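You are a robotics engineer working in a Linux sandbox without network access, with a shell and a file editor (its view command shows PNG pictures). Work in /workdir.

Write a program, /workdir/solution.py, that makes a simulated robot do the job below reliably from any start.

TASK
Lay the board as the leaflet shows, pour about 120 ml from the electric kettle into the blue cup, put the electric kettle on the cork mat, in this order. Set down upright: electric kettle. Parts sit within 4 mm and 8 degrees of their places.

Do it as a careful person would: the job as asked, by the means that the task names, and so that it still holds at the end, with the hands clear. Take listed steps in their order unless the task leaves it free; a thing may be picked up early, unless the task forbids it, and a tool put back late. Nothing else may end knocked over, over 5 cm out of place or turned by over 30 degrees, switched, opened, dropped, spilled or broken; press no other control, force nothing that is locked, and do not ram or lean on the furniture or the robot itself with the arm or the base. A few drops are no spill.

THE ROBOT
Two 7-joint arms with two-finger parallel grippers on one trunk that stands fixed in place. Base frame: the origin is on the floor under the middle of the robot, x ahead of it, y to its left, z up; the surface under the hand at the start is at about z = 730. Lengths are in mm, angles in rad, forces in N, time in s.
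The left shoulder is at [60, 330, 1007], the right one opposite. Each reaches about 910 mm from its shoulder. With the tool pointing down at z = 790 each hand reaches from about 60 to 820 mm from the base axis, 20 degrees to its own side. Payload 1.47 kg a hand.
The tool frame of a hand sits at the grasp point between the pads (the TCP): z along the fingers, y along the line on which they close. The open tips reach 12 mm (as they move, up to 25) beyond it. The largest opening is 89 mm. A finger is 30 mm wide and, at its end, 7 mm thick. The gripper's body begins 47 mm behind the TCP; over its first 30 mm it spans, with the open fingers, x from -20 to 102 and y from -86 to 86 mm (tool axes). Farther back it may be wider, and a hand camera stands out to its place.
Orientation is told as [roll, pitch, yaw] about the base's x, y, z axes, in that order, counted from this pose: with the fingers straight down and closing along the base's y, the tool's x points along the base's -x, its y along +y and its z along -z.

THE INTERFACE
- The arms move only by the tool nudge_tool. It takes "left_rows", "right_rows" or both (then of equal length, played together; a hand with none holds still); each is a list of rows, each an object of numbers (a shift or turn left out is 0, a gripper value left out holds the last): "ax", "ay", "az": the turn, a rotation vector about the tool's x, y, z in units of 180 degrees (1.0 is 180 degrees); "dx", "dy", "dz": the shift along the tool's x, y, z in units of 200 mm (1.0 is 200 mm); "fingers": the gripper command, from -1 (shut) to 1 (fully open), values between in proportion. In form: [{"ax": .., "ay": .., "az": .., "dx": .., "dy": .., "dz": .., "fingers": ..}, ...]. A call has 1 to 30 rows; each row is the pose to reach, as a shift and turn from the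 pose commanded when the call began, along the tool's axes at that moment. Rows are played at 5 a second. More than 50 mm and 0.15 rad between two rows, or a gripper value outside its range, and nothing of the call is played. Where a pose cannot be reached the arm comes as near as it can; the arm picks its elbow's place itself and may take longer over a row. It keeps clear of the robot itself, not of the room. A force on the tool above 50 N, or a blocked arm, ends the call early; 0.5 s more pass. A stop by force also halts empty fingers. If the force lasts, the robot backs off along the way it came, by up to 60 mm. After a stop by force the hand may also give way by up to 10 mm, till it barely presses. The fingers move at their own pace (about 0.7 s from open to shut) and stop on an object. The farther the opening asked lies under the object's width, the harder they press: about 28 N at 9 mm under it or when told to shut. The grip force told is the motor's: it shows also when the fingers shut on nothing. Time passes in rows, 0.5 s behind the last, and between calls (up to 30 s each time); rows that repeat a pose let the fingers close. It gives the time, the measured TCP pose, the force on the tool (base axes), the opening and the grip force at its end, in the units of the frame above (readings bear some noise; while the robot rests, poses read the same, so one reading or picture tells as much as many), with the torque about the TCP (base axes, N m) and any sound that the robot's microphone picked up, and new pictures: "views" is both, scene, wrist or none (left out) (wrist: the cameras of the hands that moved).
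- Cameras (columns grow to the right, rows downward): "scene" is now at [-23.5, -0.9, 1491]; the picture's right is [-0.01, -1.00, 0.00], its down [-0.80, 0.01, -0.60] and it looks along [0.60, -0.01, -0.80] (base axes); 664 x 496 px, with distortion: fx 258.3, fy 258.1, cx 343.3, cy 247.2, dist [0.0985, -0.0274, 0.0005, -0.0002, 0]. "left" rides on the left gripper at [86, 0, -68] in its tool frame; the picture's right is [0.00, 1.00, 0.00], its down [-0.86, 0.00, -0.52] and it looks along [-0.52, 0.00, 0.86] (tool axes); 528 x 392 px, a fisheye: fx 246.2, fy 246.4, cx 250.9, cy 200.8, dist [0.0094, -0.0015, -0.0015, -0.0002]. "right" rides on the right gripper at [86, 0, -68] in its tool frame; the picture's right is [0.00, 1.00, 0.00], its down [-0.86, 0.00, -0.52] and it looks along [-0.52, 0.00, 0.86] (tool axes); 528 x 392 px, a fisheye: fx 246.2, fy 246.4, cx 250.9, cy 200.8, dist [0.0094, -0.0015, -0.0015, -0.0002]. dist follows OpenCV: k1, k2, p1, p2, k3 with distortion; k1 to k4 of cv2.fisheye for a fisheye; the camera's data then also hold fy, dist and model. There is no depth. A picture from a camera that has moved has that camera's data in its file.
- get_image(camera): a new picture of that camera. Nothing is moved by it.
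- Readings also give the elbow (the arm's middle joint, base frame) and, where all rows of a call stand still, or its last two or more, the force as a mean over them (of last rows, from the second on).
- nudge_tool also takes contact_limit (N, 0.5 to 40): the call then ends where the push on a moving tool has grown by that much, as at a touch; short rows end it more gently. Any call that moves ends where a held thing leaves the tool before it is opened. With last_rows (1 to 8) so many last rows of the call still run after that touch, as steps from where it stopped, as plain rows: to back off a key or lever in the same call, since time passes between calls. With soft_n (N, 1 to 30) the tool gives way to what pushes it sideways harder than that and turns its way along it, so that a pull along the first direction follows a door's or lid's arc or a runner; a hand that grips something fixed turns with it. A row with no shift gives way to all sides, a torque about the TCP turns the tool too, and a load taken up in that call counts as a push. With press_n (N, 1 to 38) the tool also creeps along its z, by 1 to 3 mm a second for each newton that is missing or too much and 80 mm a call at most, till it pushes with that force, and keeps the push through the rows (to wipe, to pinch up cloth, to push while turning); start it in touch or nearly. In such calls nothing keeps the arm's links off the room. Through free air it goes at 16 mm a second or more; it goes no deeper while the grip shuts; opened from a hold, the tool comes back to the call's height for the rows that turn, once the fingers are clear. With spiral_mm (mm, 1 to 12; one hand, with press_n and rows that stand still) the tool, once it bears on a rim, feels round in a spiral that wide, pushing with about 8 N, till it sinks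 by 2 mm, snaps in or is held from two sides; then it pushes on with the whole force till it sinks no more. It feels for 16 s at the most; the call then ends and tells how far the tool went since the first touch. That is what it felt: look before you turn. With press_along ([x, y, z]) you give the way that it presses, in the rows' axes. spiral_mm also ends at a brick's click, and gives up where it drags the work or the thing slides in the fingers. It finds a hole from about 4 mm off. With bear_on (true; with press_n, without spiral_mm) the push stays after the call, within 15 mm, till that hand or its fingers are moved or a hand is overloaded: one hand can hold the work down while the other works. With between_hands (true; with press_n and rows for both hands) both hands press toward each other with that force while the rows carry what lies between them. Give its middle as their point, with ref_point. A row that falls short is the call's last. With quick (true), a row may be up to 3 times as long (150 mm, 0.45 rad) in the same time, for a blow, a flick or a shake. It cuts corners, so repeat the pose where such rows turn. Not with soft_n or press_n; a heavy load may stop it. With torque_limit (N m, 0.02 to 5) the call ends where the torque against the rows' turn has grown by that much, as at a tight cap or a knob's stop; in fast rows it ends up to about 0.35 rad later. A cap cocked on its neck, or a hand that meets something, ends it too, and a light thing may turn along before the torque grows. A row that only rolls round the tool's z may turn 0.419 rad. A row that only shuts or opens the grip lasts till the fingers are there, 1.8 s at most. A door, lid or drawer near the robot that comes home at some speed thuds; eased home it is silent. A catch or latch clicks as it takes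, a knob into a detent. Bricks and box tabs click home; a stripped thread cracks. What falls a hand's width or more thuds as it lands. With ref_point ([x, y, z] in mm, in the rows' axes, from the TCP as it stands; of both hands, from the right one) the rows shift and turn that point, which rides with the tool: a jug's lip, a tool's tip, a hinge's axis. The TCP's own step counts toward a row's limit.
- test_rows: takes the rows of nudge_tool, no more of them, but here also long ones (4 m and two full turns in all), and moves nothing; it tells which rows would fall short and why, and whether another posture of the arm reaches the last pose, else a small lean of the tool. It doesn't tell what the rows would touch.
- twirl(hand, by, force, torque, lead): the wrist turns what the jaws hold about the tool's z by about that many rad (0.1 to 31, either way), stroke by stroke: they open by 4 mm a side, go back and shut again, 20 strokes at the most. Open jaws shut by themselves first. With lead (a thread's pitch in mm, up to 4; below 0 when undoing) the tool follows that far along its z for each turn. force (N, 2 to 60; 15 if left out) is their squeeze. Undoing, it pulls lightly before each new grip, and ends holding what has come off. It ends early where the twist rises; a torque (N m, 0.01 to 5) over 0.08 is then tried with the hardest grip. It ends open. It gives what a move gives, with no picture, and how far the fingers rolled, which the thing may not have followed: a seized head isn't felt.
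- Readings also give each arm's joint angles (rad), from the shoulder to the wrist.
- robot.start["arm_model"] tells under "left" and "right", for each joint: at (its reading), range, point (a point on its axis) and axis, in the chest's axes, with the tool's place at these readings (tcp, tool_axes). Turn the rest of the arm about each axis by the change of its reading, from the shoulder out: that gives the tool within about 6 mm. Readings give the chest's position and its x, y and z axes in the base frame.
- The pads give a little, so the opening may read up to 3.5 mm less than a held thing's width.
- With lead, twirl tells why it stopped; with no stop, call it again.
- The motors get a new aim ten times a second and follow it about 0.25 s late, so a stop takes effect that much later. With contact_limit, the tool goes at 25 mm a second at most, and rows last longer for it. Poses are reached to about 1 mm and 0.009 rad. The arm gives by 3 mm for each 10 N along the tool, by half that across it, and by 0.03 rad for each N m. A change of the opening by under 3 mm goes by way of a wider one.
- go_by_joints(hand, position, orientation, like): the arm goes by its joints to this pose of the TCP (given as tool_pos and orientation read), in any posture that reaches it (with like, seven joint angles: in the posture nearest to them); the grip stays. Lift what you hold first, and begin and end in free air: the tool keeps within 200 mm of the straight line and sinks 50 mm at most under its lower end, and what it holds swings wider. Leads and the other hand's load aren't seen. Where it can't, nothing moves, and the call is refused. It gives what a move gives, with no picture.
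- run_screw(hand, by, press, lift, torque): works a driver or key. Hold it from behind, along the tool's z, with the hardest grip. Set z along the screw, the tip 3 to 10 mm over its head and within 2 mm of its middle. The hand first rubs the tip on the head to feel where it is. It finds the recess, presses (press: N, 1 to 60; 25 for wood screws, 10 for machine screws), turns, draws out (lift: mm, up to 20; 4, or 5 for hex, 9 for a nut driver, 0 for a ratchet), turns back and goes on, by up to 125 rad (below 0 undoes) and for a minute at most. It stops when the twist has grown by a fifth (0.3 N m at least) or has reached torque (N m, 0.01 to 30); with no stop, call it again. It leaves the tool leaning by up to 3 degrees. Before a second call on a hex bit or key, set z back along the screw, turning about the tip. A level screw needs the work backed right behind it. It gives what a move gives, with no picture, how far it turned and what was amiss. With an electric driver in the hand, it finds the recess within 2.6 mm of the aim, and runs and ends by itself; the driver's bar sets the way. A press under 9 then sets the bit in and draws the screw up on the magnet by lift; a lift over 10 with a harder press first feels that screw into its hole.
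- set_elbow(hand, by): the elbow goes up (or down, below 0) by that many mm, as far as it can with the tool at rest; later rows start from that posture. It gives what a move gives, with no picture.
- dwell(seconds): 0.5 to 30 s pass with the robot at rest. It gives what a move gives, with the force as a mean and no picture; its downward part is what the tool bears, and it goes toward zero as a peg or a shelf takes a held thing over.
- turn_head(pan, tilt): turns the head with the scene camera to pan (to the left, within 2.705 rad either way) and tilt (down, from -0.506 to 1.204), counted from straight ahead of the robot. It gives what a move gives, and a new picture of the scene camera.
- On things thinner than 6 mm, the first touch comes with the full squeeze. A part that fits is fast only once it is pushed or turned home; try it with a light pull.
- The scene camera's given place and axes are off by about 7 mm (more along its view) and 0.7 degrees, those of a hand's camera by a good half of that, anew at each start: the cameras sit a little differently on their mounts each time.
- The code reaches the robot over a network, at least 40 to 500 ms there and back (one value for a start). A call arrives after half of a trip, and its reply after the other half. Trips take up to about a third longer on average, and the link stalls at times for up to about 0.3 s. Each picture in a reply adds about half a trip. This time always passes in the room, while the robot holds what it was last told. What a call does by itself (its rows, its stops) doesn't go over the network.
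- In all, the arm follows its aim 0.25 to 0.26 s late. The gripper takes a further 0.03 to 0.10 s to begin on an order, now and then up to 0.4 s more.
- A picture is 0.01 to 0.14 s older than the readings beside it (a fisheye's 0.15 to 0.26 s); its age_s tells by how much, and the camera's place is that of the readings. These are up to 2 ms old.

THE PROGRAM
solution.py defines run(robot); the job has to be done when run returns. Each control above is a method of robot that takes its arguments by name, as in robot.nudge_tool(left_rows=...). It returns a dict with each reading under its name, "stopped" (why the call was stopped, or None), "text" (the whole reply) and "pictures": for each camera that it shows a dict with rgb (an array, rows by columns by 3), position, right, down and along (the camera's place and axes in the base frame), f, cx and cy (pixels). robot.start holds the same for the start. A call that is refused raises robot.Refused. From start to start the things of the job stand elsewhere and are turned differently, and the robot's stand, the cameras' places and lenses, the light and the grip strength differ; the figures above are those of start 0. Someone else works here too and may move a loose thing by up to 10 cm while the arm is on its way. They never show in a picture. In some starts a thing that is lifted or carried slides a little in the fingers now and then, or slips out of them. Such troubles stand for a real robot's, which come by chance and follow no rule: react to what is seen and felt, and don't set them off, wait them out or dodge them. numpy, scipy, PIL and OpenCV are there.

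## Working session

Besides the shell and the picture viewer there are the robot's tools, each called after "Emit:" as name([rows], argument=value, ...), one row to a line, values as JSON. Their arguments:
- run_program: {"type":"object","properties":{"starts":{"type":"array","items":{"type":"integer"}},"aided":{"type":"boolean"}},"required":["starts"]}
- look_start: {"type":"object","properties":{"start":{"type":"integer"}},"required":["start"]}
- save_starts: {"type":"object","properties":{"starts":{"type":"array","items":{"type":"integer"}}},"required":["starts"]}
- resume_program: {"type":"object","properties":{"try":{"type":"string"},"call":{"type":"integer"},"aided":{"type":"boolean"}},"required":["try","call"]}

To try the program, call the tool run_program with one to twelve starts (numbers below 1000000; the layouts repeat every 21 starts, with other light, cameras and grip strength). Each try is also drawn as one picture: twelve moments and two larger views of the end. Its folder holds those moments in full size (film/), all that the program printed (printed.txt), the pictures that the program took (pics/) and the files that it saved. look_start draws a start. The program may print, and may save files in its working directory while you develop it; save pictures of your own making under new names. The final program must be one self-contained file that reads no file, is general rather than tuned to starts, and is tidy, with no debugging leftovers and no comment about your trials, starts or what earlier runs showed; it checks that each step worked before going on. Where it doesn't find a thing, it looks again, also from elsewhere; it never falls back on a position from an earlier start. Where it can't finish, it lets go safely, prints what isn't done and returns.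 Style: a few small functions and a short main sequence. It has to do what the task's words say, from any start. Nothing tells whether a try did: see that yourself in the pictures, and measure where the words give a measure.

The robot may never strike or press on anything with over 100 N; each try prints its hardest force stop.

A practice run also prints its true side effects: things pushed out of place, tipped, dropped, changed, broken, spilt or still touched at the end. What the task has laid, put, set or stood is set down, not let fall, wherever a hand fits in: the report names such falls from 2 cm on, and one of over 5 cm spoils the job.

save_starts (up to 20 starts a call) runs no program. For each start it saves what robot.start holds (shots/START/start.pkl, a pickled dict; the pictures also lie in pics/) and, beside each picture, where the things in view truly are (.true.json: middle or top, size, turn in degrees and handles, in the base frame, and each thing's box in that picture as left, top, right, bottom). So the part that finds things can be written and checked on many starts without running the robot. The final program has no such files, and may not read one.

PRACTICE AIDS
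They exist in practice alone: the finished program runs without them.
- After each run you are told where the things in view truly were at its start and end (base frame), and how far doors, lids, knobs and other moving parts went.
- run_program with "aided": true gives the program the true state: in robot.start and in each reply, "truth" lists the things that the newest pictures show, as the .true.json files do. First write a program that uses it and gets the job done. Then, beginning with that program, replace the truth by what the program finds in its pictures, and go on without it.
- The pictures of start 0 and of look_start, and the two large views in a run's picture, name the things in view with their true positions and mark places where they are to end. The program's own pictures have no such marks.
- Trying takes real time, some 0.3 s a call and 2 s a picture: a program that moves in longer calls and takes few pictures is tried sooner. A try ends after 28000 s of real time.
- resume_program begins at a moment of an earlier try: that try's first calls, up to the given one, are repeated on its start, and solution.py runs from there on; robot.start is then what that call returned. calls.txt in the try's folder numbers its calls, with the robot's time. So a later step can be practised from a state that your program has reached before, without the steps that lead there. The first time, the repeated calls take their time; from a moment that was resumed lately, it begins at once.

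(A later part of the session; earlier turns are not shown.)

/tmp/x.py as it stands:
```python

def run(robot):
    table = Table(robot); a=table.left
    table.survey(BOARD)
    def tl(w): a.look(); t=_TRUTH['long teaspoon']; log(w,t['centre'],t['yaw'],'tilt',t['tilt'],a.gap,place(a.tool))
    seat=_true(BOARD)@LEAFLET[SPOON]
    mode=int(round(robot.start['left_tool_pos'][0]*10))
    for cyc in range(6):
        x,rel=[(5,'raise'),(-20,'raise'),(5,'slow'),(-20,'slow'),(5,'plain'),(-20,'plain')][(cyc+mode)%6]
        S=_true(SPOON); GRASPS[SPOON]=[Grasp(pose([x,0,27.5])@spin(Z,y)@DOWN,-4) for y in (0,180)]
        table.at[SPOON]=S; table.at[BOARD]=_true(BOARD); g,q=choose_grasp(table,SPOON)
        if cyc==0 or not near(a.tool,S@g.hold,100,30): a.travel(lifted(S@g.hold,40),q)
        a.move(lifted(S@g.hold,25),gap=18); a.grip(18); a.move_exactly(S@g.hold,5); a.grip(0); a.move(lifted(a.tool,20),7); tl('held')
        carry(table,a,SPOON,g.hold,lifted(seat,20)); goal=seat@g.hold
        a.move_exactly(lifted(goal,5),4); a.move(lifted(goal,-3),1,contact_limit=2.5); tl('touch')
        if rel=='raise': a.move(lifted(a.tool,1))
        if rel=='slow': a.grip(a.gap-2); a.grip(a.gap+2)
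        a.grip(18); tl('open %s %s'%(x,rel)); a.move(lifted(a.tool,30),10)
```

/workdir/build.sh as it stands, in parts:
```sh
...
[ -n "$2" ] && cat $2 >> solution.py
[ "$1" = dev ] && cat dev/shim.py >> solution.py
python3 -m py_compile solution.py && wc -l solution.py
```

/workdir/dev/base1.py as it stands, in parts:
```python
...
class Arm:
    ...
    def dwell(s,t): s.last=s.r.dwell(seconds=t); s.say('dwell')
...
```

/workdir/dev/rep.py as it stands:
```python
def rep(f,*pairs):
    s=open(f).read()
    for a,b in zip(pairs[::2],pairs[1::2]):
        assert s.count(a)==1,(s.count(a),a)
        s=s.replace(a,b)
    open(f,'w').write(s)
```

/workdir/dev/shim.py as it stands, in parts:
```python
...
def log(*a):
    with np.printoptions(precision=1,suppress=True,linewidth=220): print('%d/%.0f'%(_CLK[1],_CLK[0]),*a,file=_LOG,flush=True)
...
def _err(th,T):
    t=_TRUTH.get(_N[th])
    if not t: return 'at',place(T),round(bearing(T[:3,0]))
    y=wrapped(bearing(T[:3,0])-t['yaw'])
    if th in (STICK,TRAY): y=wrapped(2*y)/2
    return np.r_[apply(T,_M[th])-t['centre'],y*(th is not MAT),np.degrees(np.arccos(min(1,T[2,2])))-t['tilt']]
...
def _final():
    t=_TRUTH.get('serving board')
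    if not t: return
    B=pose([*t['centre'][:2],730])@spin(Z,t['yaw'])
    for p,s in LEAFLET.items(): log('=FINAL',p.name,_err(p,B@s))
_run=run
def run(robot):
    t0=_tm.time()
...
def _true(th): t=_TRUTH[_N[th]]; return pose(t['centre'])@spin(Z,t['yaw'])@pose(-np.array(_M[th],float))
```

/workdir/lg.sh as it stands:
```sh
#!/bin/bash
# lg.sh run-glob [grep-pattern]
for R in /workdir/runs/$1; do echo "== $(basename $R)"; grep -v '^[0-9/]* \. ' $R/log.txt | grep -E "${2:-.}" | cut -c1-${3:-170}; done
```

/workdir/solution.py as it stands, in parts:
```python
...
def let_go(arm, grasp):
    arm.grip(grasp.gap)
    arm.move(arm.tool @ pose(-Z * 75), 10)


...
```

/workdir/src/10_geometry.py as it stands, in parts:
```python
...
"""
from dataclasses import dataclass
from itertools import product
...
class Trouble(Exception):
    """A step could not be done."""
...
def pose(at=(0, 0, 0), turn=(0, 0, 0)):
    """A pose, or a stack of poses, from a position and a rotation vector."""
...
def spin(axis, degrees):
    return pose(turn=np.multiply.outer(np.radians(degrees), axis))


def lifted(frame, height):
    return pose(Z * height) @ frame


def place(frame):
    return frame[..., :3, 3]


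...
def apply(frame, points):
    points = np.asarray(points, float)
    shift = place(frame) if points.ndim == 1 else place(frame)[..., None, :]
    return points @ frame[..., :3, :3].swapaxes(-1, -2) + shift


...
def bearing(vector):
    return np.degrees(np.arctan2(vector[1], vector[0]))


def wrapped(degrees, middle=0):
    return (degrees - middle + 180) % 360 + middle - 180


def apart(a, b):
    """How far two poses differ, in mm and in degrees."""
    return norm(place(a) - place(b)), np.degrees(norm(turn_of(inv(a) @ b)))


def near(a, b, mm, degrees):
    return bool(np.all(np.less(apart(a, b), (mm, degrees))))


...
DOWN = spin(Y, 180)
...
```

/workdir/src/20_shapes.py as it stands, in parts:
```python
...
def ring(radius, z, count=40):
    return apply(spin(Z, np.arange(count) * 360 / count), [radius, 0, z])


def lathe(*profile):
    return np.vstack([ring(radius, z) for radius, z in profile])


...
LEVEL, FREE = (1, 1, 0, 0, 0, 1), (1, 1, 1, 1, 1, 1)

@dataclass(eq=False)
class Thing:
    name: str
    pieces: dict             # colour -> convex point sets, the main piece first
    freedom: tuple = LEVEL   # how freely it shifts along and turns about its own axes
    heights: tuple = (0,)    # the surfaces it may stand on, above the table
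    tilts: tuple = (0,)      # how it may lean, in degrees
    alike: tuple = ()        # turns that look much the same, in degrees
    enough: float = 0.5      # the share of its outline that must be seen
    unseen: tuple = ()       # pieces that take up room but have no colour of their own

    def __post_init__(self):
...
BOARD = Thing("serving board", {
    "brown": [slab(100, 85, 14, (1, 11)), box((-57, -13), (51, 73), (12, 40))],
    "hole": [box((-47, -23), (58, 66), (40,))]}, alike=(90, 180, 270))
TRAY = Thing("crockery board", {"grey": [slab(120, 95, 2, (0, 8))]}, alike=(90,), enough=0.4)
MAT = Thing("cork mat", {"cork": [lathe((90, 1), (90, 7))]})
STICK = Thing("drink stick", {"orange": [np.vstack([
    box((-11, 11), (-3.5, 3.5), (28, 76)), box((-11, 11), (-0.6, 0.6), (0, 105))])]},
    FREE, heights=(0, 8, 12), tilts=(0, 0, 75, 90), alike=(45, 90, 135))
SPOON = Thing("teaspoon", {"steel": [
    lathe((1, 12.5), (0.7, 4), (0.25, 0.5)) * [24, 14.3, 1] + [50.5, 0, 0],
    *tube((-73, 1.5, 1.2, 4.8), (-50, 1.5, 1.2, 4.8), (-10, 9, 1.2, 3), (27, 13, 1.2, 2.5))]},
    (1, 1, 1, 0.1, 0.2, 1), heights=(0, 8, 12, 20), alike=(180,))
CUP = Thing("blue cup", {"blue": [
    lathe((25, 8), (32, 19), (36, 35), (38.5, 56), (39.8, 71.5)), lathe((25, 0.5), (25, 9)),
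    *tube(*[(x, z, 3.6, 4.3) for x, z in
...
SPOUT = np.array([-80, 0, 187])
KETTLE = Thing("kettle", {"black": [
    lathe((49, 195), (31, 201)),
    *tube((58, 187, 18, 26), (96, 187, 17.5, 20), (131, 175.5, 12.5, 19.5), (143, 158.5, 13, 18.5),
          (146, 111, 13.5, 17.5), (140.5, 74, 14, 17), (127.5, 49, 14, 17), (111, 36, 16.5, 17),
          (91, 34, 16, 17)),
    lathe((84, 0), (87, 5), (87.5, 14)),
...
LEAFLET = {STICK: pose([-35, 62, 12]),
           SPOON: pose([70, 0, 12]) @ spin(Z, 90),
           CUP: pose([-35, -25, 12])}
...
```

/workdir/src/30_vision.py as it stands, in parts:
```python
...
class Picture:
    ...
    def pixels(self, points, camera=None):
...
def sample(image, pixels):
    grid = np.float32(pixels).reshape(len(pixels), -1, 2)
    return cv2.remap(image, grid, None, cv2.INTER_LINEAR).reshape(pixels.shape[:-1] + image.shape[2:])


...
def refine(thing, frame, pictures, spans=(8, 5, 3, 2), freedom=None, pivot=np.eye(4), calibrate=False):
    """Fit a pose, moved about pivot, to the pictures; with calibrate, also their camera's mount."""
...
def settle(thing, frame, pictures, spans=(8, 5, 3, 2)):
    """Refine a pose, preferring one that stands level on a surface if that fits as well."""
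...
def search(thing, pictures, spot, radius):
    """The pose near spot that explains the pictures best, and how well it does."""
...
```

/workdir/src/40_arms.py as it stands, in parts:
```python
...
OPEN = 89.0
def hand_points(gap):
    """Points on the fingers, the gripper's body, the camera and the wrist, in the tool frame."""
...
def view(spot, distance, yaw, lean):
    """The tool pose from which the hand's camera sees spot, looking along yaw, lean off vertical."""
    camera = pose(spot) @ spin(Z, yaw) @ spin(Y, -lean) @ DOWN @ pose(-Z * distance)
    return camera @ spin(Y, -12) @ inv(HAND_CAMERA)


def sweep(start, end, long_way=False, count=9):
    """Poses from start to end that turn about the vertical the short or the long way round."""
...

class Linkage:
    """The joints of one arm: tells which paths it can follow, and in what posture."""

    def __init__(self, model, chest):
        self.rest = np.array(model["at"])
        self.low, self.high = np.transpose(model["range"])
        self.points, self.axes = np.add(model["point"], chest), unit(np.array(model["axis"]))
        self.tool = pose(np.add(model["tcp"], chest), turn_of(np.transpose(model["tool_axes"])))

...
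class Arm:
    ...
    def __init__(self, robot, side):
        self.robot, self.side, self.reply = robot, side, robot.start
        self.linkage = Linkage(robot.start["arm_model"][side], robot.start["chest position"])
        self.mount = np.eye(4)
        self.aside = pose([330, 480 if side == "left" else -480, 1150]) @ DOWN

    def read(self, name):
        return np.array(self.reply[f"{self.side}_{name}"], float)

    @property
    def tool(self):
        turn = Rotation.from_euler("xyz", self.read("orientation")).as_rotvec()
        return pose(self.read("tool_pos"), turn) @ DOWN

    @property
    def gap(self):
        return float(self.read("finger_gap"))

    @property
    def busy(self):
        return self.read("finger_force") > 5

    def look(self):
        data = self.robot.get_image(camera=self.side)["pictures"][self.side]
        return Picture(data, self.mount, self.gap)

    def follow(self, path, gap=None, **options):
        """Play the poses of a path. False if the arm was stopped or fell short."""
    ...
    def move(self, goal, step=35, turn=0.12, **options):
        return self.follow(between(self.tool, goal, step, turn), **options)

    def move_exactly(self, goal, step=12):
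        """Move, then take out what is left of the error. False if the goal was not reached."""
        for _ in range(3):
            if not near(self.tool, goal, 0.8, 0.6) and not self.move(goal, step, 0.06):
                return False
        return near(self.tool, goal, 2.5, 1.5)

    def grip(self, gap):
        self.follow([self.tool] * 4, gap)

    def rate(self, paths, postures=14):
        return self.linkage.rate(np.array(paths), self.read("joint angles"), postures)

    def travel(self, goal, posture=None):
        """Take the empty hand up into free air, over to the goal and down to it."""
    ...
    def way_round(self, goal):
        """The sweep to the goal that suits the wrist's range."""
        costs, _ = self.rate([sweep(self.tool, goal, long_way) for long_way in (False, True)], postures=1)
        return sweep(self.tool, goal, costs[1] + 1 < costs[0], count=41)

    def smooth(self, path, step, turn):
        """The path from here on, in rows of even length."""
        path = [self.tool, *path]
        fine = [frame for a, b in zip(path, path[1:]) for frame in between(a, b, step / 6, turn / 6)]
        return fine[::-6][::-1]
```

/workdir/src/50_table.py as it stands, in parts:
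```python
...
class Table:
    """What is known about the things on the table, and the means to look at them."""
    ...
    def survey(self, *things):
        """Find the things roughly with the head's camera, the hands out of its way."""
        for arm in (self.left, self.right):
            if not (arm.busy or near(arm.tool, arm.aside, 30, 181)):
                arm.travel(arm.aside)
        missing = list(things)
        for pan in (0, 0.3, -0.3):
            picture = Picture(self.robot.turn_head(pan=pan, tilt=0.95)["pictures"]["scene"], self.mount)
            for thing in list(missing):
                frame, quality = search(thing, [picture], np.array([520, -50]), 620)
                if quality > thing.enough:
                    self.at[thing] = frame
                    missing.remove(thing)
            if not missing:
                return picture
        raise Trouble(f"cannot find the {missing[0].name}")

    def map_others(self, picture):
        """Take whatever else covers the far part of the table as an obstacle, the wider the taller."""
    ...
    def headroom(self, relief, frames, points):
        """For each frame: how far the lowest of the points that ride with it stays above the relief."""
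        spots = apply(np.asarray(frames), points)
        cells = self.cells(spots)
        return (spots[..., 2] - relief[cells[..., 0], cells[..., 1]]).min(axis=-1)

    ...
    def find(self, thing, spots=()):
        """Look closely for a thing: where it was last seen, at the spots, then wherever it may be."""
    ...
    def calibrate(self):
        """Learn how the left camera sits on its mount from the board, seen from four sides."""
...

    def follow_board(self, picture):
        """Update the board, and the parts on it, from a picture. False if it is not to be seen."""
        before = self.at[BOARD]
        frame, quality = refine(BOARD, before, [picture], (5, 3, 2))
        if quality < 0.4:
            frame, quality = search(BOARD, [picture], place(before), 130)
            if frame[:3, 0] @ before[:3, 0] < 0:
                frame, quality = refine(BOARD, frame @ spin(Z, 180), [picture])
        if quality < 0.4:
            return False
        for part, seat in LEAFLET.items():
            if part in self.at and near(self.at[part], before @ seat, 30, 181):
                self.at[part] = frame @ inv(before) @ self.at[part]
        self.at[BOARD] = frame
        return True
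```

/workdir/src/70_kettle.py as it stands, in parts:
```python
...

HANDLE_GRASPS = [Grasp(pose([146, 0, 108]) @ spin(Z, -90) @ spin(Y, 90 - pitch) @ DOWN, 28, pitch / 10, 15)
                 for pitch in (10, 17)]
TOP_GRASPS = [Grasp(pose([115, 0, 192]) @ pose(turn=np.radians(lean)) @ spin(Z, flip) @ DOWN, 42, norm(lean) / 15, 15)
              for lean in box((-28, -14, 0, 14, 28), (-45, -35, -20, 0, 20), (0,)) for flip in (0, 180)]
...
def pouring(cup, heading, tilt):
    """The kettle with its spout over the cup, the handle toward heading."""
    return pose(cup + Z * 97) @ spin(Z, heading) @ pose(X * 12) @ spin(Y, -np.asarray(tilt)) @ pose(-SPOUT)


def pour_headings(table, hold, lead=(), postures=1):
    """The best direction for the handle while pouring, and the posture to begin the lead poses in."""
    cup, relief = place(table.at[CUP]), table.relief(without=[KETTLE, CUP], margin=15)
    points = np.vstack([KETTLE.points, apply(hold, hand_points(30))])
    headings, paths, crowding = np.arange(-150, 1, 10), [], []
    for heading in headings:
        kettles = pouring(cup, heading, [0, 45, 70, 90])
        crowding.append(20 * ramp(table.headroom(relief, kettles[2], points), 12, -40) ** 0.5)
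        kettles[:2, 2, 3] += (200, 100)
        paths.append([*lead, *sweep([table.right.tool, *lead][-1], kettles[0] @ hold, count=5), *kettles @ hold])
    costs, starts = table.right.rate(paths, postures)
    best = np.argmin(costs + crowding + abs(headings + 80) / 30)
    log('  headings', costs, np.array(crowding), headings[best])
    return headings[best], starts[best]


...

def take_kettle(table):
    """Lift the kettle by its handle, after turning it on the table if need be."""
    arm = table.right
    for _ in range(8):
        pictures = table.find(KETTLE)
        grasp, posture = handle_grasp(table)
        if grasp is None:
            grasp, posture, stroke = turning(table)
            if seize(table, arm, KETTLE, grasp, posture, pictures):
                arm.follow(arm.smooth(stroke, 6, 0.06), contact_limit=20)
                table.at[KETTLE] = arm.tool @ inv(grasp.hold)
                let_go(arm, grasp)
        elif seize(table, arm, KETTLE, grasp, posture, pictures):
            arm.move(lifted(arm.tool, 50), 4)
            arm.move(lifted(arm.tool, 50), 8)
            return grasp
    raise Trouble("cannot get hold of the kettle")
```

View /tmp/a.png

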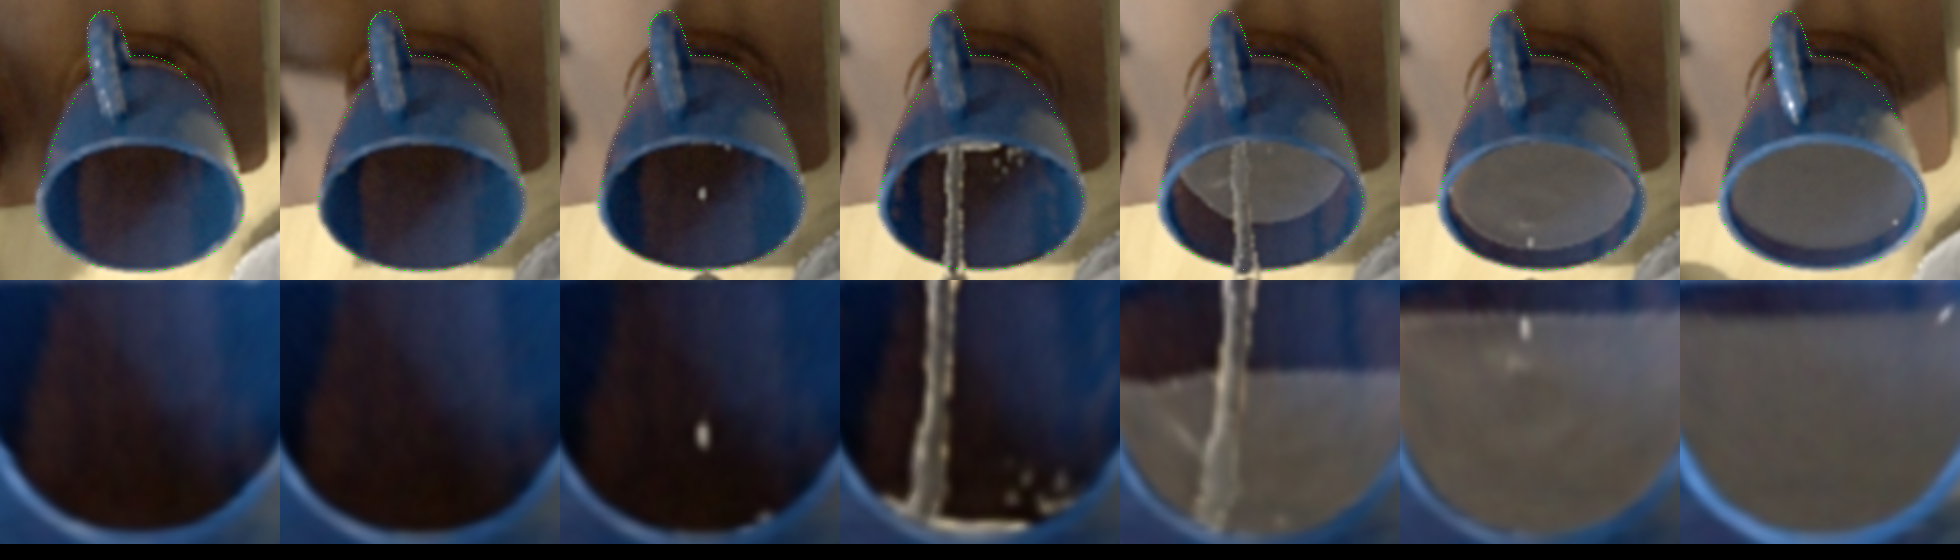

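```bash
cd /workdir && python3 - <<'E'
exec(open('/workdir/dev/rep.py').read())
rep('src/20_shapes.py','''CUP = Thing("blue cup", {"blue": [
    lathe((25, 8), (32, 19), (36, 35), (38.5, 56), (39.8, 71.5)), lathe((25, 0.5), (25, 9)),''','''CUP_BODY = [(25, 8), (32, 19), (36, 35), (38.5, 56), (39.8, 71.5)]
CUP = Thing("blue cup", {"blue": [
    lathe(*CUP_BODY), lathe((25, 0.5), (25, 9)),''')
rep('src/10_geometry.py','''def lifted(''','''def about(point, turn):
    return pose(point) @ turn @ pose(-point)


def lifted(''','''def wrapped(''','''def tilt_of(frame):
    return np.degrees(np.arccos(np.clip(frame[2, 2], -1, 1)))


def wrapped(''',"from dataclasses import dataclass","from dataclasses import dataclass, replace")
rep('src/40_arms.py','''    @property
    def busy(self):
        return self.read("finger_force") > 5
''','''    @property
    def holding(self):
        return self.grasp is not None and abs(self.gap - self.grasp.width) < self.grasp.play

    @property
    def load(self):
        """The pose of the thing in the hand."""
        return self.tool @ inv(self.grasp.hold)
''',"        self.mount = np.eye(4)\n","        self.mount, self.grasp = np.eye(4), None\n",
'''    def rate(self, paths, postures=14):
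        return self.linkage''','''    def let_go(self):
        self.grip(self.grasp.gap)
        self.grasp = None
        self.move(self.tool @ pose(-Z * 75), 10)

    def rate(self, paths, postures=14):
        return self.linkage''',
'''class Linkage:''','''@dataclass
class Grasp:
    thing: Thing
    hold: np.ndarray    # the tool in the frame of the thing
    width: float        # of the thing between the pads
    gap: float          # the opening with which the fingers come and go
    dislike: float = 0
    play: float = 4.5   # how far the opening may differ from the width while the thing is held


class Linkage:''')
rep('src/50_table.py',"arm.busy or","arm.holding or")
s=open('src/50_table.py').read()
s=s[:s.index('    def follow_board')]+'''    def track(self, thing, picture):
        """Update the board, with the parts on it, or the mat. True if it is still where it was."""
        before = self.at[thing]
        frame, quality = refine(thing, before, [picture], (8, 5, 3, 2))
        if quality < 0.4:
            frame, quality = max((frame, quality + 0.1), search(thing, [picture], place(before), 130),
                                 key=lambda fit: fit[1])
            if thing is BOARD and frame[:3, 0] @ before[:3, 0] < 0:
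                frame, quality = refine(thing, frame @ spin(Z, 180), [picture])
        if quality < 0.35:
            self.survey(thing)
            frame = before if near(self.at[thing], before, 25, 181) else self.at[thing]
        for part, seat in LEAFLET.items():
            if thing is BOARD and part in self.at and near(self.at[part], before @ seat, 30, 181):
                self.at[part] = frame @ inv(before) @ self.at[part]
        self.at[thing] = frame
        return near(frame, before, 15, 181)


'''
open('src/50_table.py','w').write(s)
E
cat > src/60_lay.py <<'E'
# ---------------------------------------------------------------- grasping and carrying

def seize(table, arm, grasp, posture, pictures):
    """Close the hand on a thing. False if it is no longer where it was seen, or not between the pads."""
    thing = grasp.thing
    arm.travel(table.at[thing] @ grasp.hold @ pose(-Z * 100), posture)
    for distance in (80, 55 if thing is KETTLE else 30):
        arm.move(table.at[thing] @ grasp.hold @ pose(-Z * distance), 15, gap=grasp.gap + 15, contact_limit=6)
        picture = arm.look()
        if refine(thing, table.at[thing], [picture], (8, 4, 2))[1] < 0.6 * thing.enough:
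            arm.move(arm.tool @ pose(-Z * 40))
            return False
    table.at[thing], _ = settle(thing, table.at[thing], [*pictures, picture], (4, 2))
    goal, arm.grasp = table.at[thing] @ grasp.hold, grasp
    arm.move(goal @ pose(-Z * (distance - 5)), 3, gap=grasp.gap)
    if arm.move(goal @ pose(-Z * 3), 5, contact_limit=5) and arm.move_exactly(goal):
        arm.grip(0)
        if arm.holding:
            return True
    arm.let_go()
    return False


def carry(table, arm, goal, step=20, turn=0.1):
    """Take the held thing to the goal pose, no higher above what is on the way than need be."""
    relief = table.relief(without=[arm.grasp.thing], margin=15)
    points = np.vstack([apply(inv(arm.grasp.hold), arm.grasp.thing.points), hand_points(arm.gap)])
    path = arm.way_round(goal @ arm.grasp.hold)
    lift = np.maximum(0, (30 if arm.grasp.thing is KETTLE else 10) - table.headroom(relief, path, points))
    path[:, 2, 3] += [lift[max(0, i - 3):i + 4].max() for i in range(len(path))]
    return arm.follow(arm.smooth(path, step, turn))


def check_hold(arm, pictures, freedom, spans=(8, 5, 3, 2)):
    """See how the thing now sits in the fingers. False if it cannot be made out there."""
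    frame, quality = refine(arm.grasp.thing, arm.load, pictures, spans, freedom, arm.grasp.hold)
    if quality > 0.35:
        arm.grasp = replace(arm.grasp, hold=inv(frame) @ arm.tool)
    return quality > 0.35


# ---------------------------------------------------------------- laying the board

GRASPS = [
    *[Grasp(STICK, pose(Z * 68) @ spin(Z, yaw) @ DOWN, 7, 28) for yaw in (0, 180)],
    *[Grasp(SPOON, pose([5, 0, z]) @ spin(Z, yaw) @ DOWN, 6.8, 18, z - 28) for yaw in (0, 180) for z in (28, 31)],
    *[Grasp(CUP, pose(Z * (59 if lean else 66)) @ spin(Z, yaw) @ spin(Y, lean) @ DOWN, 79.5, OPEN,
            abs(lean) / 10 + abs(np.sin(np.radians(yaw))))
      for yaw in [*range(-45, 46, 15), *range(135, 226, 15)] for lean in (0, 20, -20, 40, 55, 65)],
]


def seat_of(table, part):
    return table.at[BOARD] @ LEAFLET[part]


def choose_grasp(table, part):
    """A grasp for which the hand has room and reach both here and on the board, and its posture."""
    relief, options, paths = table.relief(without=[part]), [], []
    for grasp in (grasp for grasp in GRASPS if grasp.thing is part):
        ends = np.array([table.at[part], seat_of(table, part)]) @ grasp.hold
        if table.headroom(relief, ends, hand_points(grasp.gap)).min() > 0:
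            for long_way in (False, True):
                options.append((grasp, grasp.dislike + long_way / 2))
                paths.append([ends[0], *sweep(*lifted(ends, 80), long_way), ends[1]])
    if not options:
        raise Trouble(f"no room to grasp the {part.name}")
    costs, postures = table.left.rate(paths)
    best = np.argmin(costs + [dislike for _, dislike in options])
    return options[best][0], postures[best]


def feel_into_slot(arm, goal):
    """Dab round the aim until the stick drops into the slot, 28 mm above its seat."""
    for shift in [(0, 0, 0), *ring(1, 0, 6), *ring(2, 0, 10), *ring(3.2, 0, 14)]:
        aim = pose(shift) @ goal
        arm.move_exactly(lifted(aim, 30.5), 3)
        if arm.move(lifted(aim, 23), 1.5, contact_limit=2.5):
            return aim
    return None


def set_in_place(table, part):
    """Carry the part to its place on the board, lower it till it touches and let go."""
    arm, hover = table.left, 40 if part is STICK else 22
    arm.move(lifted(arm.tool, 42), 7)
    for _ in range(4):
        if arm.holding and carry(table, arm, lifted(seat_of(table, part), 45)):
            arm.move(lifted(seat_of(table, part) @ arm.grasp.hold, hover), 8, contact_limit=5)
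        if not arm.holding:
            break
        if table.track(BOARD, arm.look()):
            goal = seat_of(table, part) @ arm.grasp.hold
            if part is STICK:
                goal = feel_into_slot(arm, goal)
                if goal is None:
                    continue
            arm.move_exactly(lifted(goal, 8), 4)
            arm.move(lifted(goal, -3), 1, contact_limit=2.5)
            break
    table.at[part] = arm.load
    arm.let_go()


def seated(table, part):
    if part is STICK:
        table.at[part] = facing(table.at[part], seat_of(table, part))
    return near(table.at[part], seat_of(table, part), 2.8, 6)


def lay(table, part):
    """Put a part in its place, and do it again until it is seen to sit there."""
    for _ in range(7):
        pictures = table.find(part, [place(table.at[TRAY]) + Z * 40])
        if near(table.at[part], seat_of(table, part), 120, 181):
            table.track(BOARD, pictures[-1])
        if seated(table, part):
            return
        if seize(table, table.left, *choose_grasp(table, part), pictures):
            set_in_place(table, part)
    raise Trouble(f"the {part.name} does not sit in its place")


def facing(stick, wanted):
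    """Of the poses in which the stick looks the same, the one turned most like wanted."""
    flips = [about(Z * 52.5, spin(axis, 180)) for axis in (X * 0, X, Y, Z)]
    return max((stick @ flip for flip in flips), key=lambda frame: 3 * frame[2, 2] + frame[:3, 0] @ wanted[:3, 0])


def lay_board(table):
    table.map_others(table.survey(BOARD, TRAY, CUP, MAT, KETTLE))
    table.calibrate()
    for part in LEAFLET:
        lay(table, part)


E
python3 - <<'E'
exec(open('/workdir/dev/rep.py').read())
rep('src/70_kettle.py',"[Grasp(pose([146, 0, 108]) @ spin(Z, -90) @ spin(Y, 90 - pitch) @ DOWN, 28, pitch / 10, 15)","[Grasp(KETTLE, pose([146, 0, 108]) @ spin(Z, -90) @ spin(Y, 90 - pitch) @ DOWN, 30, 50, pitch / 10, 15)",
"[Grasp(pose([115, 0, 192])","[Grasp(KETTLE, pose([115, 0, 192])","42, norm(lean) / 15, 15)","42, 68, norm(lean) / 15, 15)",
'''    return pose(cup + Z * 97) @ spin(Z, heading) @ pose(X * 12) @ spin(Y, -np.asarray(tilt)) @ pose(-SPOUT)
''','''    height = 97 + 2.6 * max(0, 68 - tilt)
    return pose(cup + Z * height) @ spin(Z, heading) @ pose(X * 8) @ spin(Y, -tilt) @ pose(-SPOUT)
''',
"kettles = pouring(cup, heading, [0, 45, 70, 90])","kettles = np.array([pouring(cup, heading, tilt) for tilt in (0, 45, 68, 90)])",
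"        kettles[:2, 2, 3] += (200, 100)\n","",
'''            if seize(table, arm, KETTLE, grasp, posture, pictures):
                arm.follow(arm.smooth(stroke, 6, 0.06), contact_limit=20)
                table.at[KETTLE] = arm.tool @ inv(grasp.hold)
                let_go(arm, grasp)
        elif seize(table, arm, KETTLE, grasp, posture, pictures):
            arm.move(lifted(arm.tool, 50), 4)
            arm.move(lifted(arm.tool, 50), 8)
            return grasp
''','''            if seize(table, arm, grasp, posture, pictures):
                arm.follow(arm.smooth(stroke, 6, 0.06), contact_limit=20)
                table.at[KETTLE] = arm.load
                arm.let_go()
        elif seize(table, arm, grasp, posture, pictures):
            arm.move(lifted(arm.tool, 80), 5)
            arm.grasp = sagged(grasp)
            return
''',
'''def take_kettle(table):''','''def sagged(grasp):
    """The grasp once the kettle's weight has pried the fingers apart a little."""
    return replace(grasp, hold=about(place(grasp.hold), spin(Y, 14)) @ grasp.hold)


def take_kettle(table):''')
E
cat > src/80_pour.py <<'E'
# ---------------------------------------------------------------- pouring

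WANTED = 120


def water_in(cup, picture):
    """Millilitres in the cup, from where the grey water ends on the far side of its blue wall."""
    heights = np.arange(5, 68, 0.25)
    radii = np.interp(heights, *np.transpose(CUP_BODY)[::-1]) - 3
    away = bearing(place(cup) - place(picture.camera)) + np.arange(-36, 37, 2)
    wall = place(cup) + apply(spin(Z, away), np.c_[radii, 0 * radii, heights])
    red = np.median(sample(picture.rgb[..., 0], picture.pixels(wall)), axis=0) + 4
    drop = (red[:-12] - red[12:]) * (heights[6:-6] > 17)
    level = drop.argmax() + 6
    if red[level - 12] < 1.3 * red[level:level + 13].min() or heights[level] < 18:
        return 0
    return np.pi * (radii[:level] ** 2).sum() * 0.25 / 1000


def watch(table, spot, yaws, distances):
    """Bring the left camera to look at a spot; its poses at the distances, the first taken now."""
    paths = [[view(spot, distance, yaw, 57) for distance in distances] for yaw in yaws]
    costs, postures = table.left.rate(paths)
    costs[table.headroom(table.relief([KETTLE], 30), paths, hand_points(OPEN)).min(axis=1) < 20] += 100
    best = np.argmin(costs + np.arange(len(paths)))
    table.left.travel(paths[best][0], postures[best])
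    return paths[best]


def bring_to_cup(table):
    """Hold the kettle over the cup with the left camera facing it; the heading of its handle."""
    arm = table.right
    for _ in range(3):
        heading, _ = pour_headings(table, arm.grasp.hold)
        far, close = watch(table, place(table.at[CUP]) + Z * 140, heading + np.array([0, -20, 20, -40, 40]), (340, 250))
        if table.track(BOARD, table.left.look()):
            carry(table, arm, pouring(place(table.at[CUP]), heading, 14), 15, 0.05)
            table.left.move(close)
            if table.track(BOARD, table.left.look()):
                return heading
            table.left.move(far)
    raise Trouble("cannot bring the kettle to the cup")


def fill_cup(table, heading):
    """Tilt the kettle about its spout, ever more slowly, until the cup holds enough."""
    arm, cup, water = table.right, table.at[CUP], 0
    for _ in range(90):
        picture = table.left.look()
        cup, quality = refine(CUP, cup, [picture], (4, 2), LEVEL)
        if quality < 0.3 or not arm.holding:
            return None
        water, before = water_in(cup, picture), water
        log('  water %.1f tilt %.1f' % (water, tilt_of(arm.load)), apply(arm.load, SPOUT) - place(cup))
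        if water + (water - before) / 2 > WANTED:
            return water
        check_hold(arm, [picture], (0.4, 0.1, 0.4, 0.3, 0.3, 0.5), (20, 12, 6, 3))
        tilt = tilt_of(arm.load)
        step = np.clip(62 - tilt, 1.5, 8) if water == 0 else np.clip((7 - water + before) / 10, -0.6, 0.6)
        kettle = arm.load @ about(SPOUT, spin(Y, -step))
        shift = apply(pouring(place(cup), heading, tilt + step), SPOUT) - apply(kettle, SPOUT)
        if tilt > 100 or not arm.move(pose(shift) @ kettle @ arm.grasp.hold, 8, 0.025):
            return None
    return None


def pour(table):
    table.left.travel(table.left.aside)
    take_kettle(table)
    arm, grasp = table.right, table.right.grasp
    for _ in range(3):
        heading = bring_to_cup(table)
        upright = arm.tool
        water = fill_cup(table, heading)
        arm.move(lifted(arm.load, 20) @ about(SPOUT, spin(Y, 10)) @ arm.grasp.hold, 20, 0.07)
        arm.follow(arm.smooth([lifted(arm.tool, 30), upright], 12, 0.05))
        arm.grasp = grasp
        if water:
            log('=water', water_in(refine(CUP, table.at[CUP], [p := table.left.look()], (4, 2), LEVEL)[0], p))
            return
    raise Trouble("the cup did not fill")


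def stand_kettle(table, spot):
    """The upright pose at a spot in which the right hand can best set the kettle down and leave it."""
    arm, relief = table.right, table.relief(without=[KETTLE, MAT], margin=15)
    goals = pose(spot) @ spin(Z, np.arange(-150, 31, 15))
    paths = np.array([[*sweep(arm.tool, tool, count=5), tool @ pose(-Z * 75)] for tool in goals @ arm.grasp.hold])
    costs = arm.rate(paths, postures=1)[0] + [apart(arm.load, goal)[1] / 40 for goal in goals]
    costs[table.headroom(relief, paths[:, -2:], hand_points(60)).min(axis=1) < 0] += 100
    return goals[np.argmin(costs)]


def put_on_mat(table):
    arm = table.right
    for _ in range(3):
        goal = stand_kettle(table, place(table.at[MAT]) + Z * 8)
        carry(table, arm, lifted(goal, 45), 15, 0.05)
        watch(table, place(goal) + Z * 80, (-80, -60, -100, -40), (430,))
        picture = table.left.look()
        if table.track(MAT, picture):
            break
    check_hold(arm, [picture], (0.4, 0.1, 0.4, 0.3, 0.3, 0.5), (20, 12, 6, 3))
    goal[:2, 3] = place(table.at[MAT])[:2]
    arm.move(lifted(goal, 25) @ arm.grasp.hold, 8, 0.03)
    table.left.look()
    arm.move(lifted(goal, -25) @ arm.grasp.hold, 2, contact_limit=10)
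    table.left.look()
    table.at[KETTLE] = goal
    arm.let_go()
    table.left.look()


E
cat > src/90_main.py <<'E'
def run(robot):
    table = Table(robot)
    lay_board(table)
    pour(table)
    put_on_mat(table)
    table.survey(KETTLE)
E
python3 - <<'E'
exec(open('/workdir/dev/rep.py').read())
rep('dev/shim.py','''_run=run
''','''_T=[]
_ti=Table.__init__
def _init(s,r): _ti(s,r); _T.append(s)
Table.__init__=_init
_look=Arm.look
def _look2(s):
    p=_look(s)
    for a in (_T[0].left,_T[0].right):
        if a.holding and a.grasp.thing is not KETTLE: log('  inhand',a.grasp.thing.name,_err(a.grasp.thing,a.load))
    return p
Arm.look=_look2
_WEIGH=globals().get('_WEIGH',0)
def _weigh():
    if _WEIGH: f=[_T[0].robot.r.dwell(seconds=.5)['right_force'][2] for _ in range(_WEIGH)]; _CLK[1]+=_WEIGH; log('=weight %.1f g +- %.1f'%(-np.mean(f)/.00981,np.std(f)/.00981/_WEIGH**.5))
_btc,_pom=bring_to_cup,put_on_mat
def bring_to_cup(t): r=_btc(t); _weigh(); return r
def put_on_mat(t): _weigh(); return _pom(t)
_run=run
''',"    for p,s in LEAFLET.items(): log('=FINAL',p.name,_err(p,B@s))\n","    log('=FINAL',*[_err(p,B@s) for p,s in LEAFLET.items()],'kettle',place(_true(KETTLE))-place(_true(MAT)),_TRUTH['electric kettle']['tilt'])\n")
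E
echo "_WEIGH=150" > /tmp/x.py; ./build.sh dev /tmp/x.py
```

```text
1204 solution.py
```

Emit:
run_program(starts=[7,2,10], aided=true)

```text
start 7: the program ran to its end; ended at 795 s after 559 calls; force stops 0; side effects: none; picture: runs/014_start7/film.png
truly, at the start (base frame, mm): serving board middle [395.0, 11.0, 750.0], turned 122.0 degrees; drink stick middle [311.0, 285.0, 790.0], turned -85.0 degrees; long teaspoon middle [369.0, 205.0, 757.0], turned 5.0 degrees; blue cup middle [314.0, 394.0, 774.0], turned 20.0 degrees; electric kettle middle [601.0, -349.0, 831.0], turned -85.0 degrees; cork mat middle [312.0, -258.0, 734.0], turned -17.0 degrees; kettle lid middle [598.0, -314.0, 924.0], turned to -0.0 degrees (shut 0.0, open 82.0); crockery board middle [361.0, 290.0, 748.0], turned -85.0 degrees; cup middle [614.0, -117.0, 767.0], turned -86.0 degrees; kettle switch middle [606.0, -405.0, 929.0], turned to -0.0 degrees (shut 0.0, open 14.0); saucer middle [613.0, -100.0, 741.0], turned -90.0 degrees; silver sachet middle [587.0, 48.0, 733.0]
truly, at the end (base frame, mm): serving board middle [395.0, 11.0, 750.0], turned 122.0 degrees; drink stick middle [361.0, -50.0, 794.0], turned -58.0 degrees; long teaspoon middle [359.0, 70.0, 749.0], turned -148.0 degrees; blue cup middle [427.0, 8.0, 778.0], turned 121.0 degrees; electric kettle middle [218.0, -254.0, 839.0], turned 141.0 degrees; cork mat middle [313.0, -256.0, 734.0], turned -18.0 degrees; kettle lid middle [245.0, -277.0, 932.0], turned to -0.0 degrees (shut 0.0, open 82.0); kettle switch middle [174.0, -219.0, 937.0], turned to 0.0 degrees (shut 0.0, open 14.0)
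truly, parts that move: kettle lid turns from 0 (shut) to 82 (open) degrees: -0 at the start, -0 to -0 on the way, -0 at the end; kettle switch turns from 0 (shut) to 14 (open) degrees: -0 at the start, -0 to -0 on the way, 0 at the end

start 2: the program ran to its end; ended at 906 s after 655 calls; force stops 0; side effects: kettle is still touched; picture: runs/014_start2/film.png
truly, at the start (base frame, mm): serving board middle [354.0, -79.0, 750.0], turned 144.0 degrees; drink stick middle [337.0, 193.0, 790.0], turned -83.0 degrees; long teaspoon middle [398.0, 114.0, 757.0], turned 7.0 degrees; blue cup middle [476.0, 299.0, 774.0], turned -124.0 degrees; electric kettle middle [684.0, -465.0, 831.0], turned -50.0 degrees; cork mat middle [349.0, -404.0, 734.0], turned 67.0 degrees; crockery board middle [387.0, 199.0, 748.0], turned -83.0 degrees
truly, at the end (base frame, mm): serving board middle [353.0, -80.0, 750.0], turned 144.0 degrees; drink stick middle [345.0, -150.0, 794.0], turned -36.0 degrees; long teaspoon middle [299.0, -39.0, 749.0], turned -126.0 degrees; blue cup middle [382.0, -70.0, 778.0], turned 144.0 degrees; electric kettle middle [392.0, -417.0, 881.0], turned -52.0 degrees; cork mat middle [349.0, -404.0, 734.0], turned 67.0 degrees; kettle switch middle [449.0, -456.0, 970.0], turned to -0.0 degrees (shut 0.0, open 14.0); kettle lid middle [392.0, -384.0, 974.0], turned to -0.0 degrees (shut 0.0, open 82.0); cup middle [614.0, -167.0, 767.0], turned -86.0 degrees; saucer middle [613.0, -150.0, 741.0], turned -90.0 degrees
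truly, parts that move: kettle lid turns from 0 (shut) to 82 (open) degrees: -0 at the start, -0 to -0 on the way, -0 at the end; kettle switch turns from 0 (shut) to 14 (open) degrees: -0 at the start, -0 to -0 on the way, -0 at the end

start 10: the program ran to its end; ended at 784 s after 588 calls; force stops 0; side effects: kettle tipped; spilled 117 ml or g; kettle was dropped, not set down; something was spilt; picture: runs/014_start10/film.png
truly, at the start (base frame, mm): serving board middle [450.0, -29.0, 750.0], turned -89.0 degrees; drink stick middle [378.0, 267.0, 790.0], turned -93.0 degrees; long teaspoon middle [422.0, 180.0, 757.0], turned -3.0 degrees; blue cup middle [533.0, 275.0, 773.0], turned -155.0 degrees; electric kettle middle [693.0, -430.0, 831.0], turned -87.0 degrees; cork mat middle [387.0, -272.0, 734.0], turned -157.0 degrees; crockery board middle [427.0, 264.0, 748.0], turned -93.0 degrees
truly, at the end (base frame, mm): serving board middle [451.0, -29.0, 750.0], turned -89.0 degrees; drink stick middle [513.0, 7.0, 794.0], turned -89.0 degrees; long teaspoon middle [454.0, -99.0, 749.0], turned 1.0 degrees; blue cup middle [426.0, -8.0, 778.0], turned -88.0 degrees; electric kettle middle [520.0, -537.0, 795.0], turned -61.0 degrees; cork mat middle [387.0, -268.0, 734.0], turned -157.0 degrees; kettle lid middle [584.0, -461.0, 799.0], turned to 0.0 degrees (shut 0.0, open 82.0)
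truly, parts that move: kettle switch turns from 0 (shut) to 14 (open) degrees: -0 at the start, -0 to -0 on the way, -0 at the end; kettle lid turns from 0 (shut) to 82 (open) degrees: -0 at the start, -0 to 0.1 on the way, 0 at the end
```

```bash
cd /workdir; ./lg.sh '014*' '!|=|Error|Trouble|inhand' 200 | grep -v "set_in_place<lay<lay_board row"
```

```text
== 014_start10
37/66   inhand drink stick [ 0.4 -0.2 -0.6 -0.1  0.2]
86/149   inhand teaspoon [-0.4  0.2 -0.2  0.4 -0.9]
116/195   inhand teaspoon [ 0.2 -0.5  0.5 -0.2 -1.8]
160/281   inhand blue cup [-0.2 -0.8  1.1  0.6 -1.8]
347/357 =weight 1005.8 g +- 3.5
419/580 =water 117.19853017293286
569/580 =weight 900.5 g +- 4.4
570/751 ! nu r [ 369.9 -303.6  946.7] F [-0.6 -0.2 -7.8] T [-1.03, 0.52, -0.04] g 31.1 28.3 carry<put_on_mat<put_on_mat  ['right hand out of reach, approached as far as the arm can: row 29 (row 29: jo
571/752 ! nu r [ 369.1 -304.3  946. ] F [-0.3  0.4 -9.4] T [-1.06, 0.58, -0.03] g 31.1 27.9 carry<put_on_mat<put_on_mat  ['right hand out of reach, approached as far as the arm can: row 1 (row 1: join
574/754 ! nu r [ 368.4 -305.8  945.5] F [-0.4  1.  -9.1] T [-1.02, 0.52, 0.01] g 31.1 28.2 put_on_mat<put_on_mat  ['right hand out of reach, approached as far as the arm can: row 1 (row 1: joint 2, 7 
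576/756 ! nu r [ 366.9 -308.5  944. ] F [ 0.4 -0.1 -8.7] T [-1.03, 0.59, 0.02] g 31.1 27.7 put_on_mat<put_on_mat  ['right hand out of reach, approached as far as the arm can: row 3 (row 3: joint 2, 7 
579/759 ! nu r [ 364.7 -308.1  944.5] F [-0.8  0.5 -9.9] T [-0.82, 0.36, 0.01] g 51.9 8.7 let_go<put_on_mat<put_on_mat  ['right hand out of reach, approached as far as the arm can: row 1 (row 1: joint
583/767 !REFUSED go_by_joints it found no way there; nothing moved travel<survey
584/770 !MOVED cork mat [387.0, -272.0, 734.0] [387.0, -268.0, 734.0] -157.0 -157.0
584/770 ! nu r [ 353.9 -371.2 1071.3] F [ 0.1 -0.2  0.2] T [0.03, 0.01, -0.01] g 50.2 0.1 travel<survey row 14 (right hand): the held thing left the tool; the commanded pose is now th 
585/774 ! nu r [ 337.1 -440.9 1121.7] F [ 0.3 -0.7  0.4] T [-0.02, 0.02, 0.02] g 50.2 0.1 travel<survey  ['right hand out of reach, approached as far as the arm can: row 15 (row 15: joint 5, 6 at its 
588/784 !CRASH Traceback (most recent call last):
    raise Trouble(f"cannot find the {missing[0].name}")
<run_path>.Trouble: cannot find the kettle
588/784 =FINAL [-0.6  0.1  0.5  0.   0. ] [-1.8  0.   0.3 -0.   0. ] [-0.3 -1.4  0.  -1.   0. ] kettle [ 115.3 -237.1  -36.5] 96
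588/784 =real time 1179 cpu 69
== 014_start2
35/66   inhand drink stick [ 0.6  0.2 -0.1 -0.1  0.3]
104/169   inhand teaspoon [ 0.5  0.7  0.7 -0.3 -0.8]
174/301   inhand blue cup [-1.   2.5  2.9  1.2 -3.6]
205/351   inhand blue cup [-0.3  0.2 -0.7 -0.3  0.3]
420/492 =weight 1014.9 g +- 4.1
498/724 =water 112.5758917996365
648/724 =weight 907.0 g +- 4.4
655/906 !CRASH Traceback (most recent call last):
    raise Trouble(f"cannot find the {missing[0].name}")
<run_path>.Trouble: cannot find the cork mat
655/906 =FINAL [-0.1 -0.7  0.5  0.   0. ] [-2.6  0.1  0.3 -0.   0. ] [ 1.9 -1.5  0.   0.   0. ] kettle [20.5 15.8 49.5] 14
655/906 =real time 1242 cpu 86
== 014_start7
37/77   inhand drink stick [ 0.  -0.3 -0.4  0.3  0.3]
45/90 !REFUSED go_by_joints it found no way there; nothing moved travel<circle<find<lay<lay_board
87/167   inhand teaspoon [ 0.3  0.5 -0.7 -0.1 -1.8]
126/243   inhand blue cup [-0.6 -0.8 -1.3  1.2  0.2]
315/328 =weight 1003.5 g +- 4.4
393/585 =water 125.62066514840696
543/585 =weight 878.5 g +- 4.1
544/773 ! nu r [ 388.5 -274.  1019.4] F [ 0.8 -0.3 -8.7] T [-1.08, 0.24, -0.01] g 36.0 22.9 carry<put_on_mat<put_on_mat  ["right hand out of reach, approached as far as the arm can: row 15 (row 15: th
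547/776 ! nu r [ 388.5 -273.9 1019.4] F [-0.6 -0.2 -8.4] T [-1.05, 0.26, 0.04] g 36.0 23.3 put_on_mat<put_on_mat  ["right hand out of reach, approached as far as the arm can: row 1 (row 1: the arm wou
549/778 ! nu r [ 386.7 -273.9 1018.4] F [ 0.8  0.3 -9.4] T [-1.01, 0.32, 0.04] g 36.0 22.7 put_on_mat<put_on_mat  ["right hand out of reach, approached as far as the arm can: row 3 (row 3: the arm wou
552/781 ! nu r [ 387.2 -274.  1016.9] F [ 0.7  0.7 -7.9] T [-0.77, 0.09, -0.03] g 52.6 7.5 let_go<put_on_mat<put_on_mat  ["right hand out of reach, approached as far as the arm can: row 1 (row 1: the 
556/786 !REFUSED go_by_joints it found no way there; nothing moved travel<survey
557/789 ! nu r [ 370.7 -335.5 1064.6] F [-0.1 -0.4 -0.8] T [-0.06, 0.0, 0.01] g 50.0 0.0 travel<survey row 10 (right hand): the held thing left the tool; the commanded pose is now th 
558/793 !MOVED cork mat [312.0, -258.0, 734.0] [313.0, -256.0, 734.0] -17.0 -18.0
559/795 =FINAL [-0.  -1.5  0.5  0.   0. ] [-1.1  0.4  0.3 -0.   0. ] [-0.2 -0.7  0.   1.   0. ] kettle [-66.6 -21.    7.5] 0
559/795 =real time 1159 cpu 58
```

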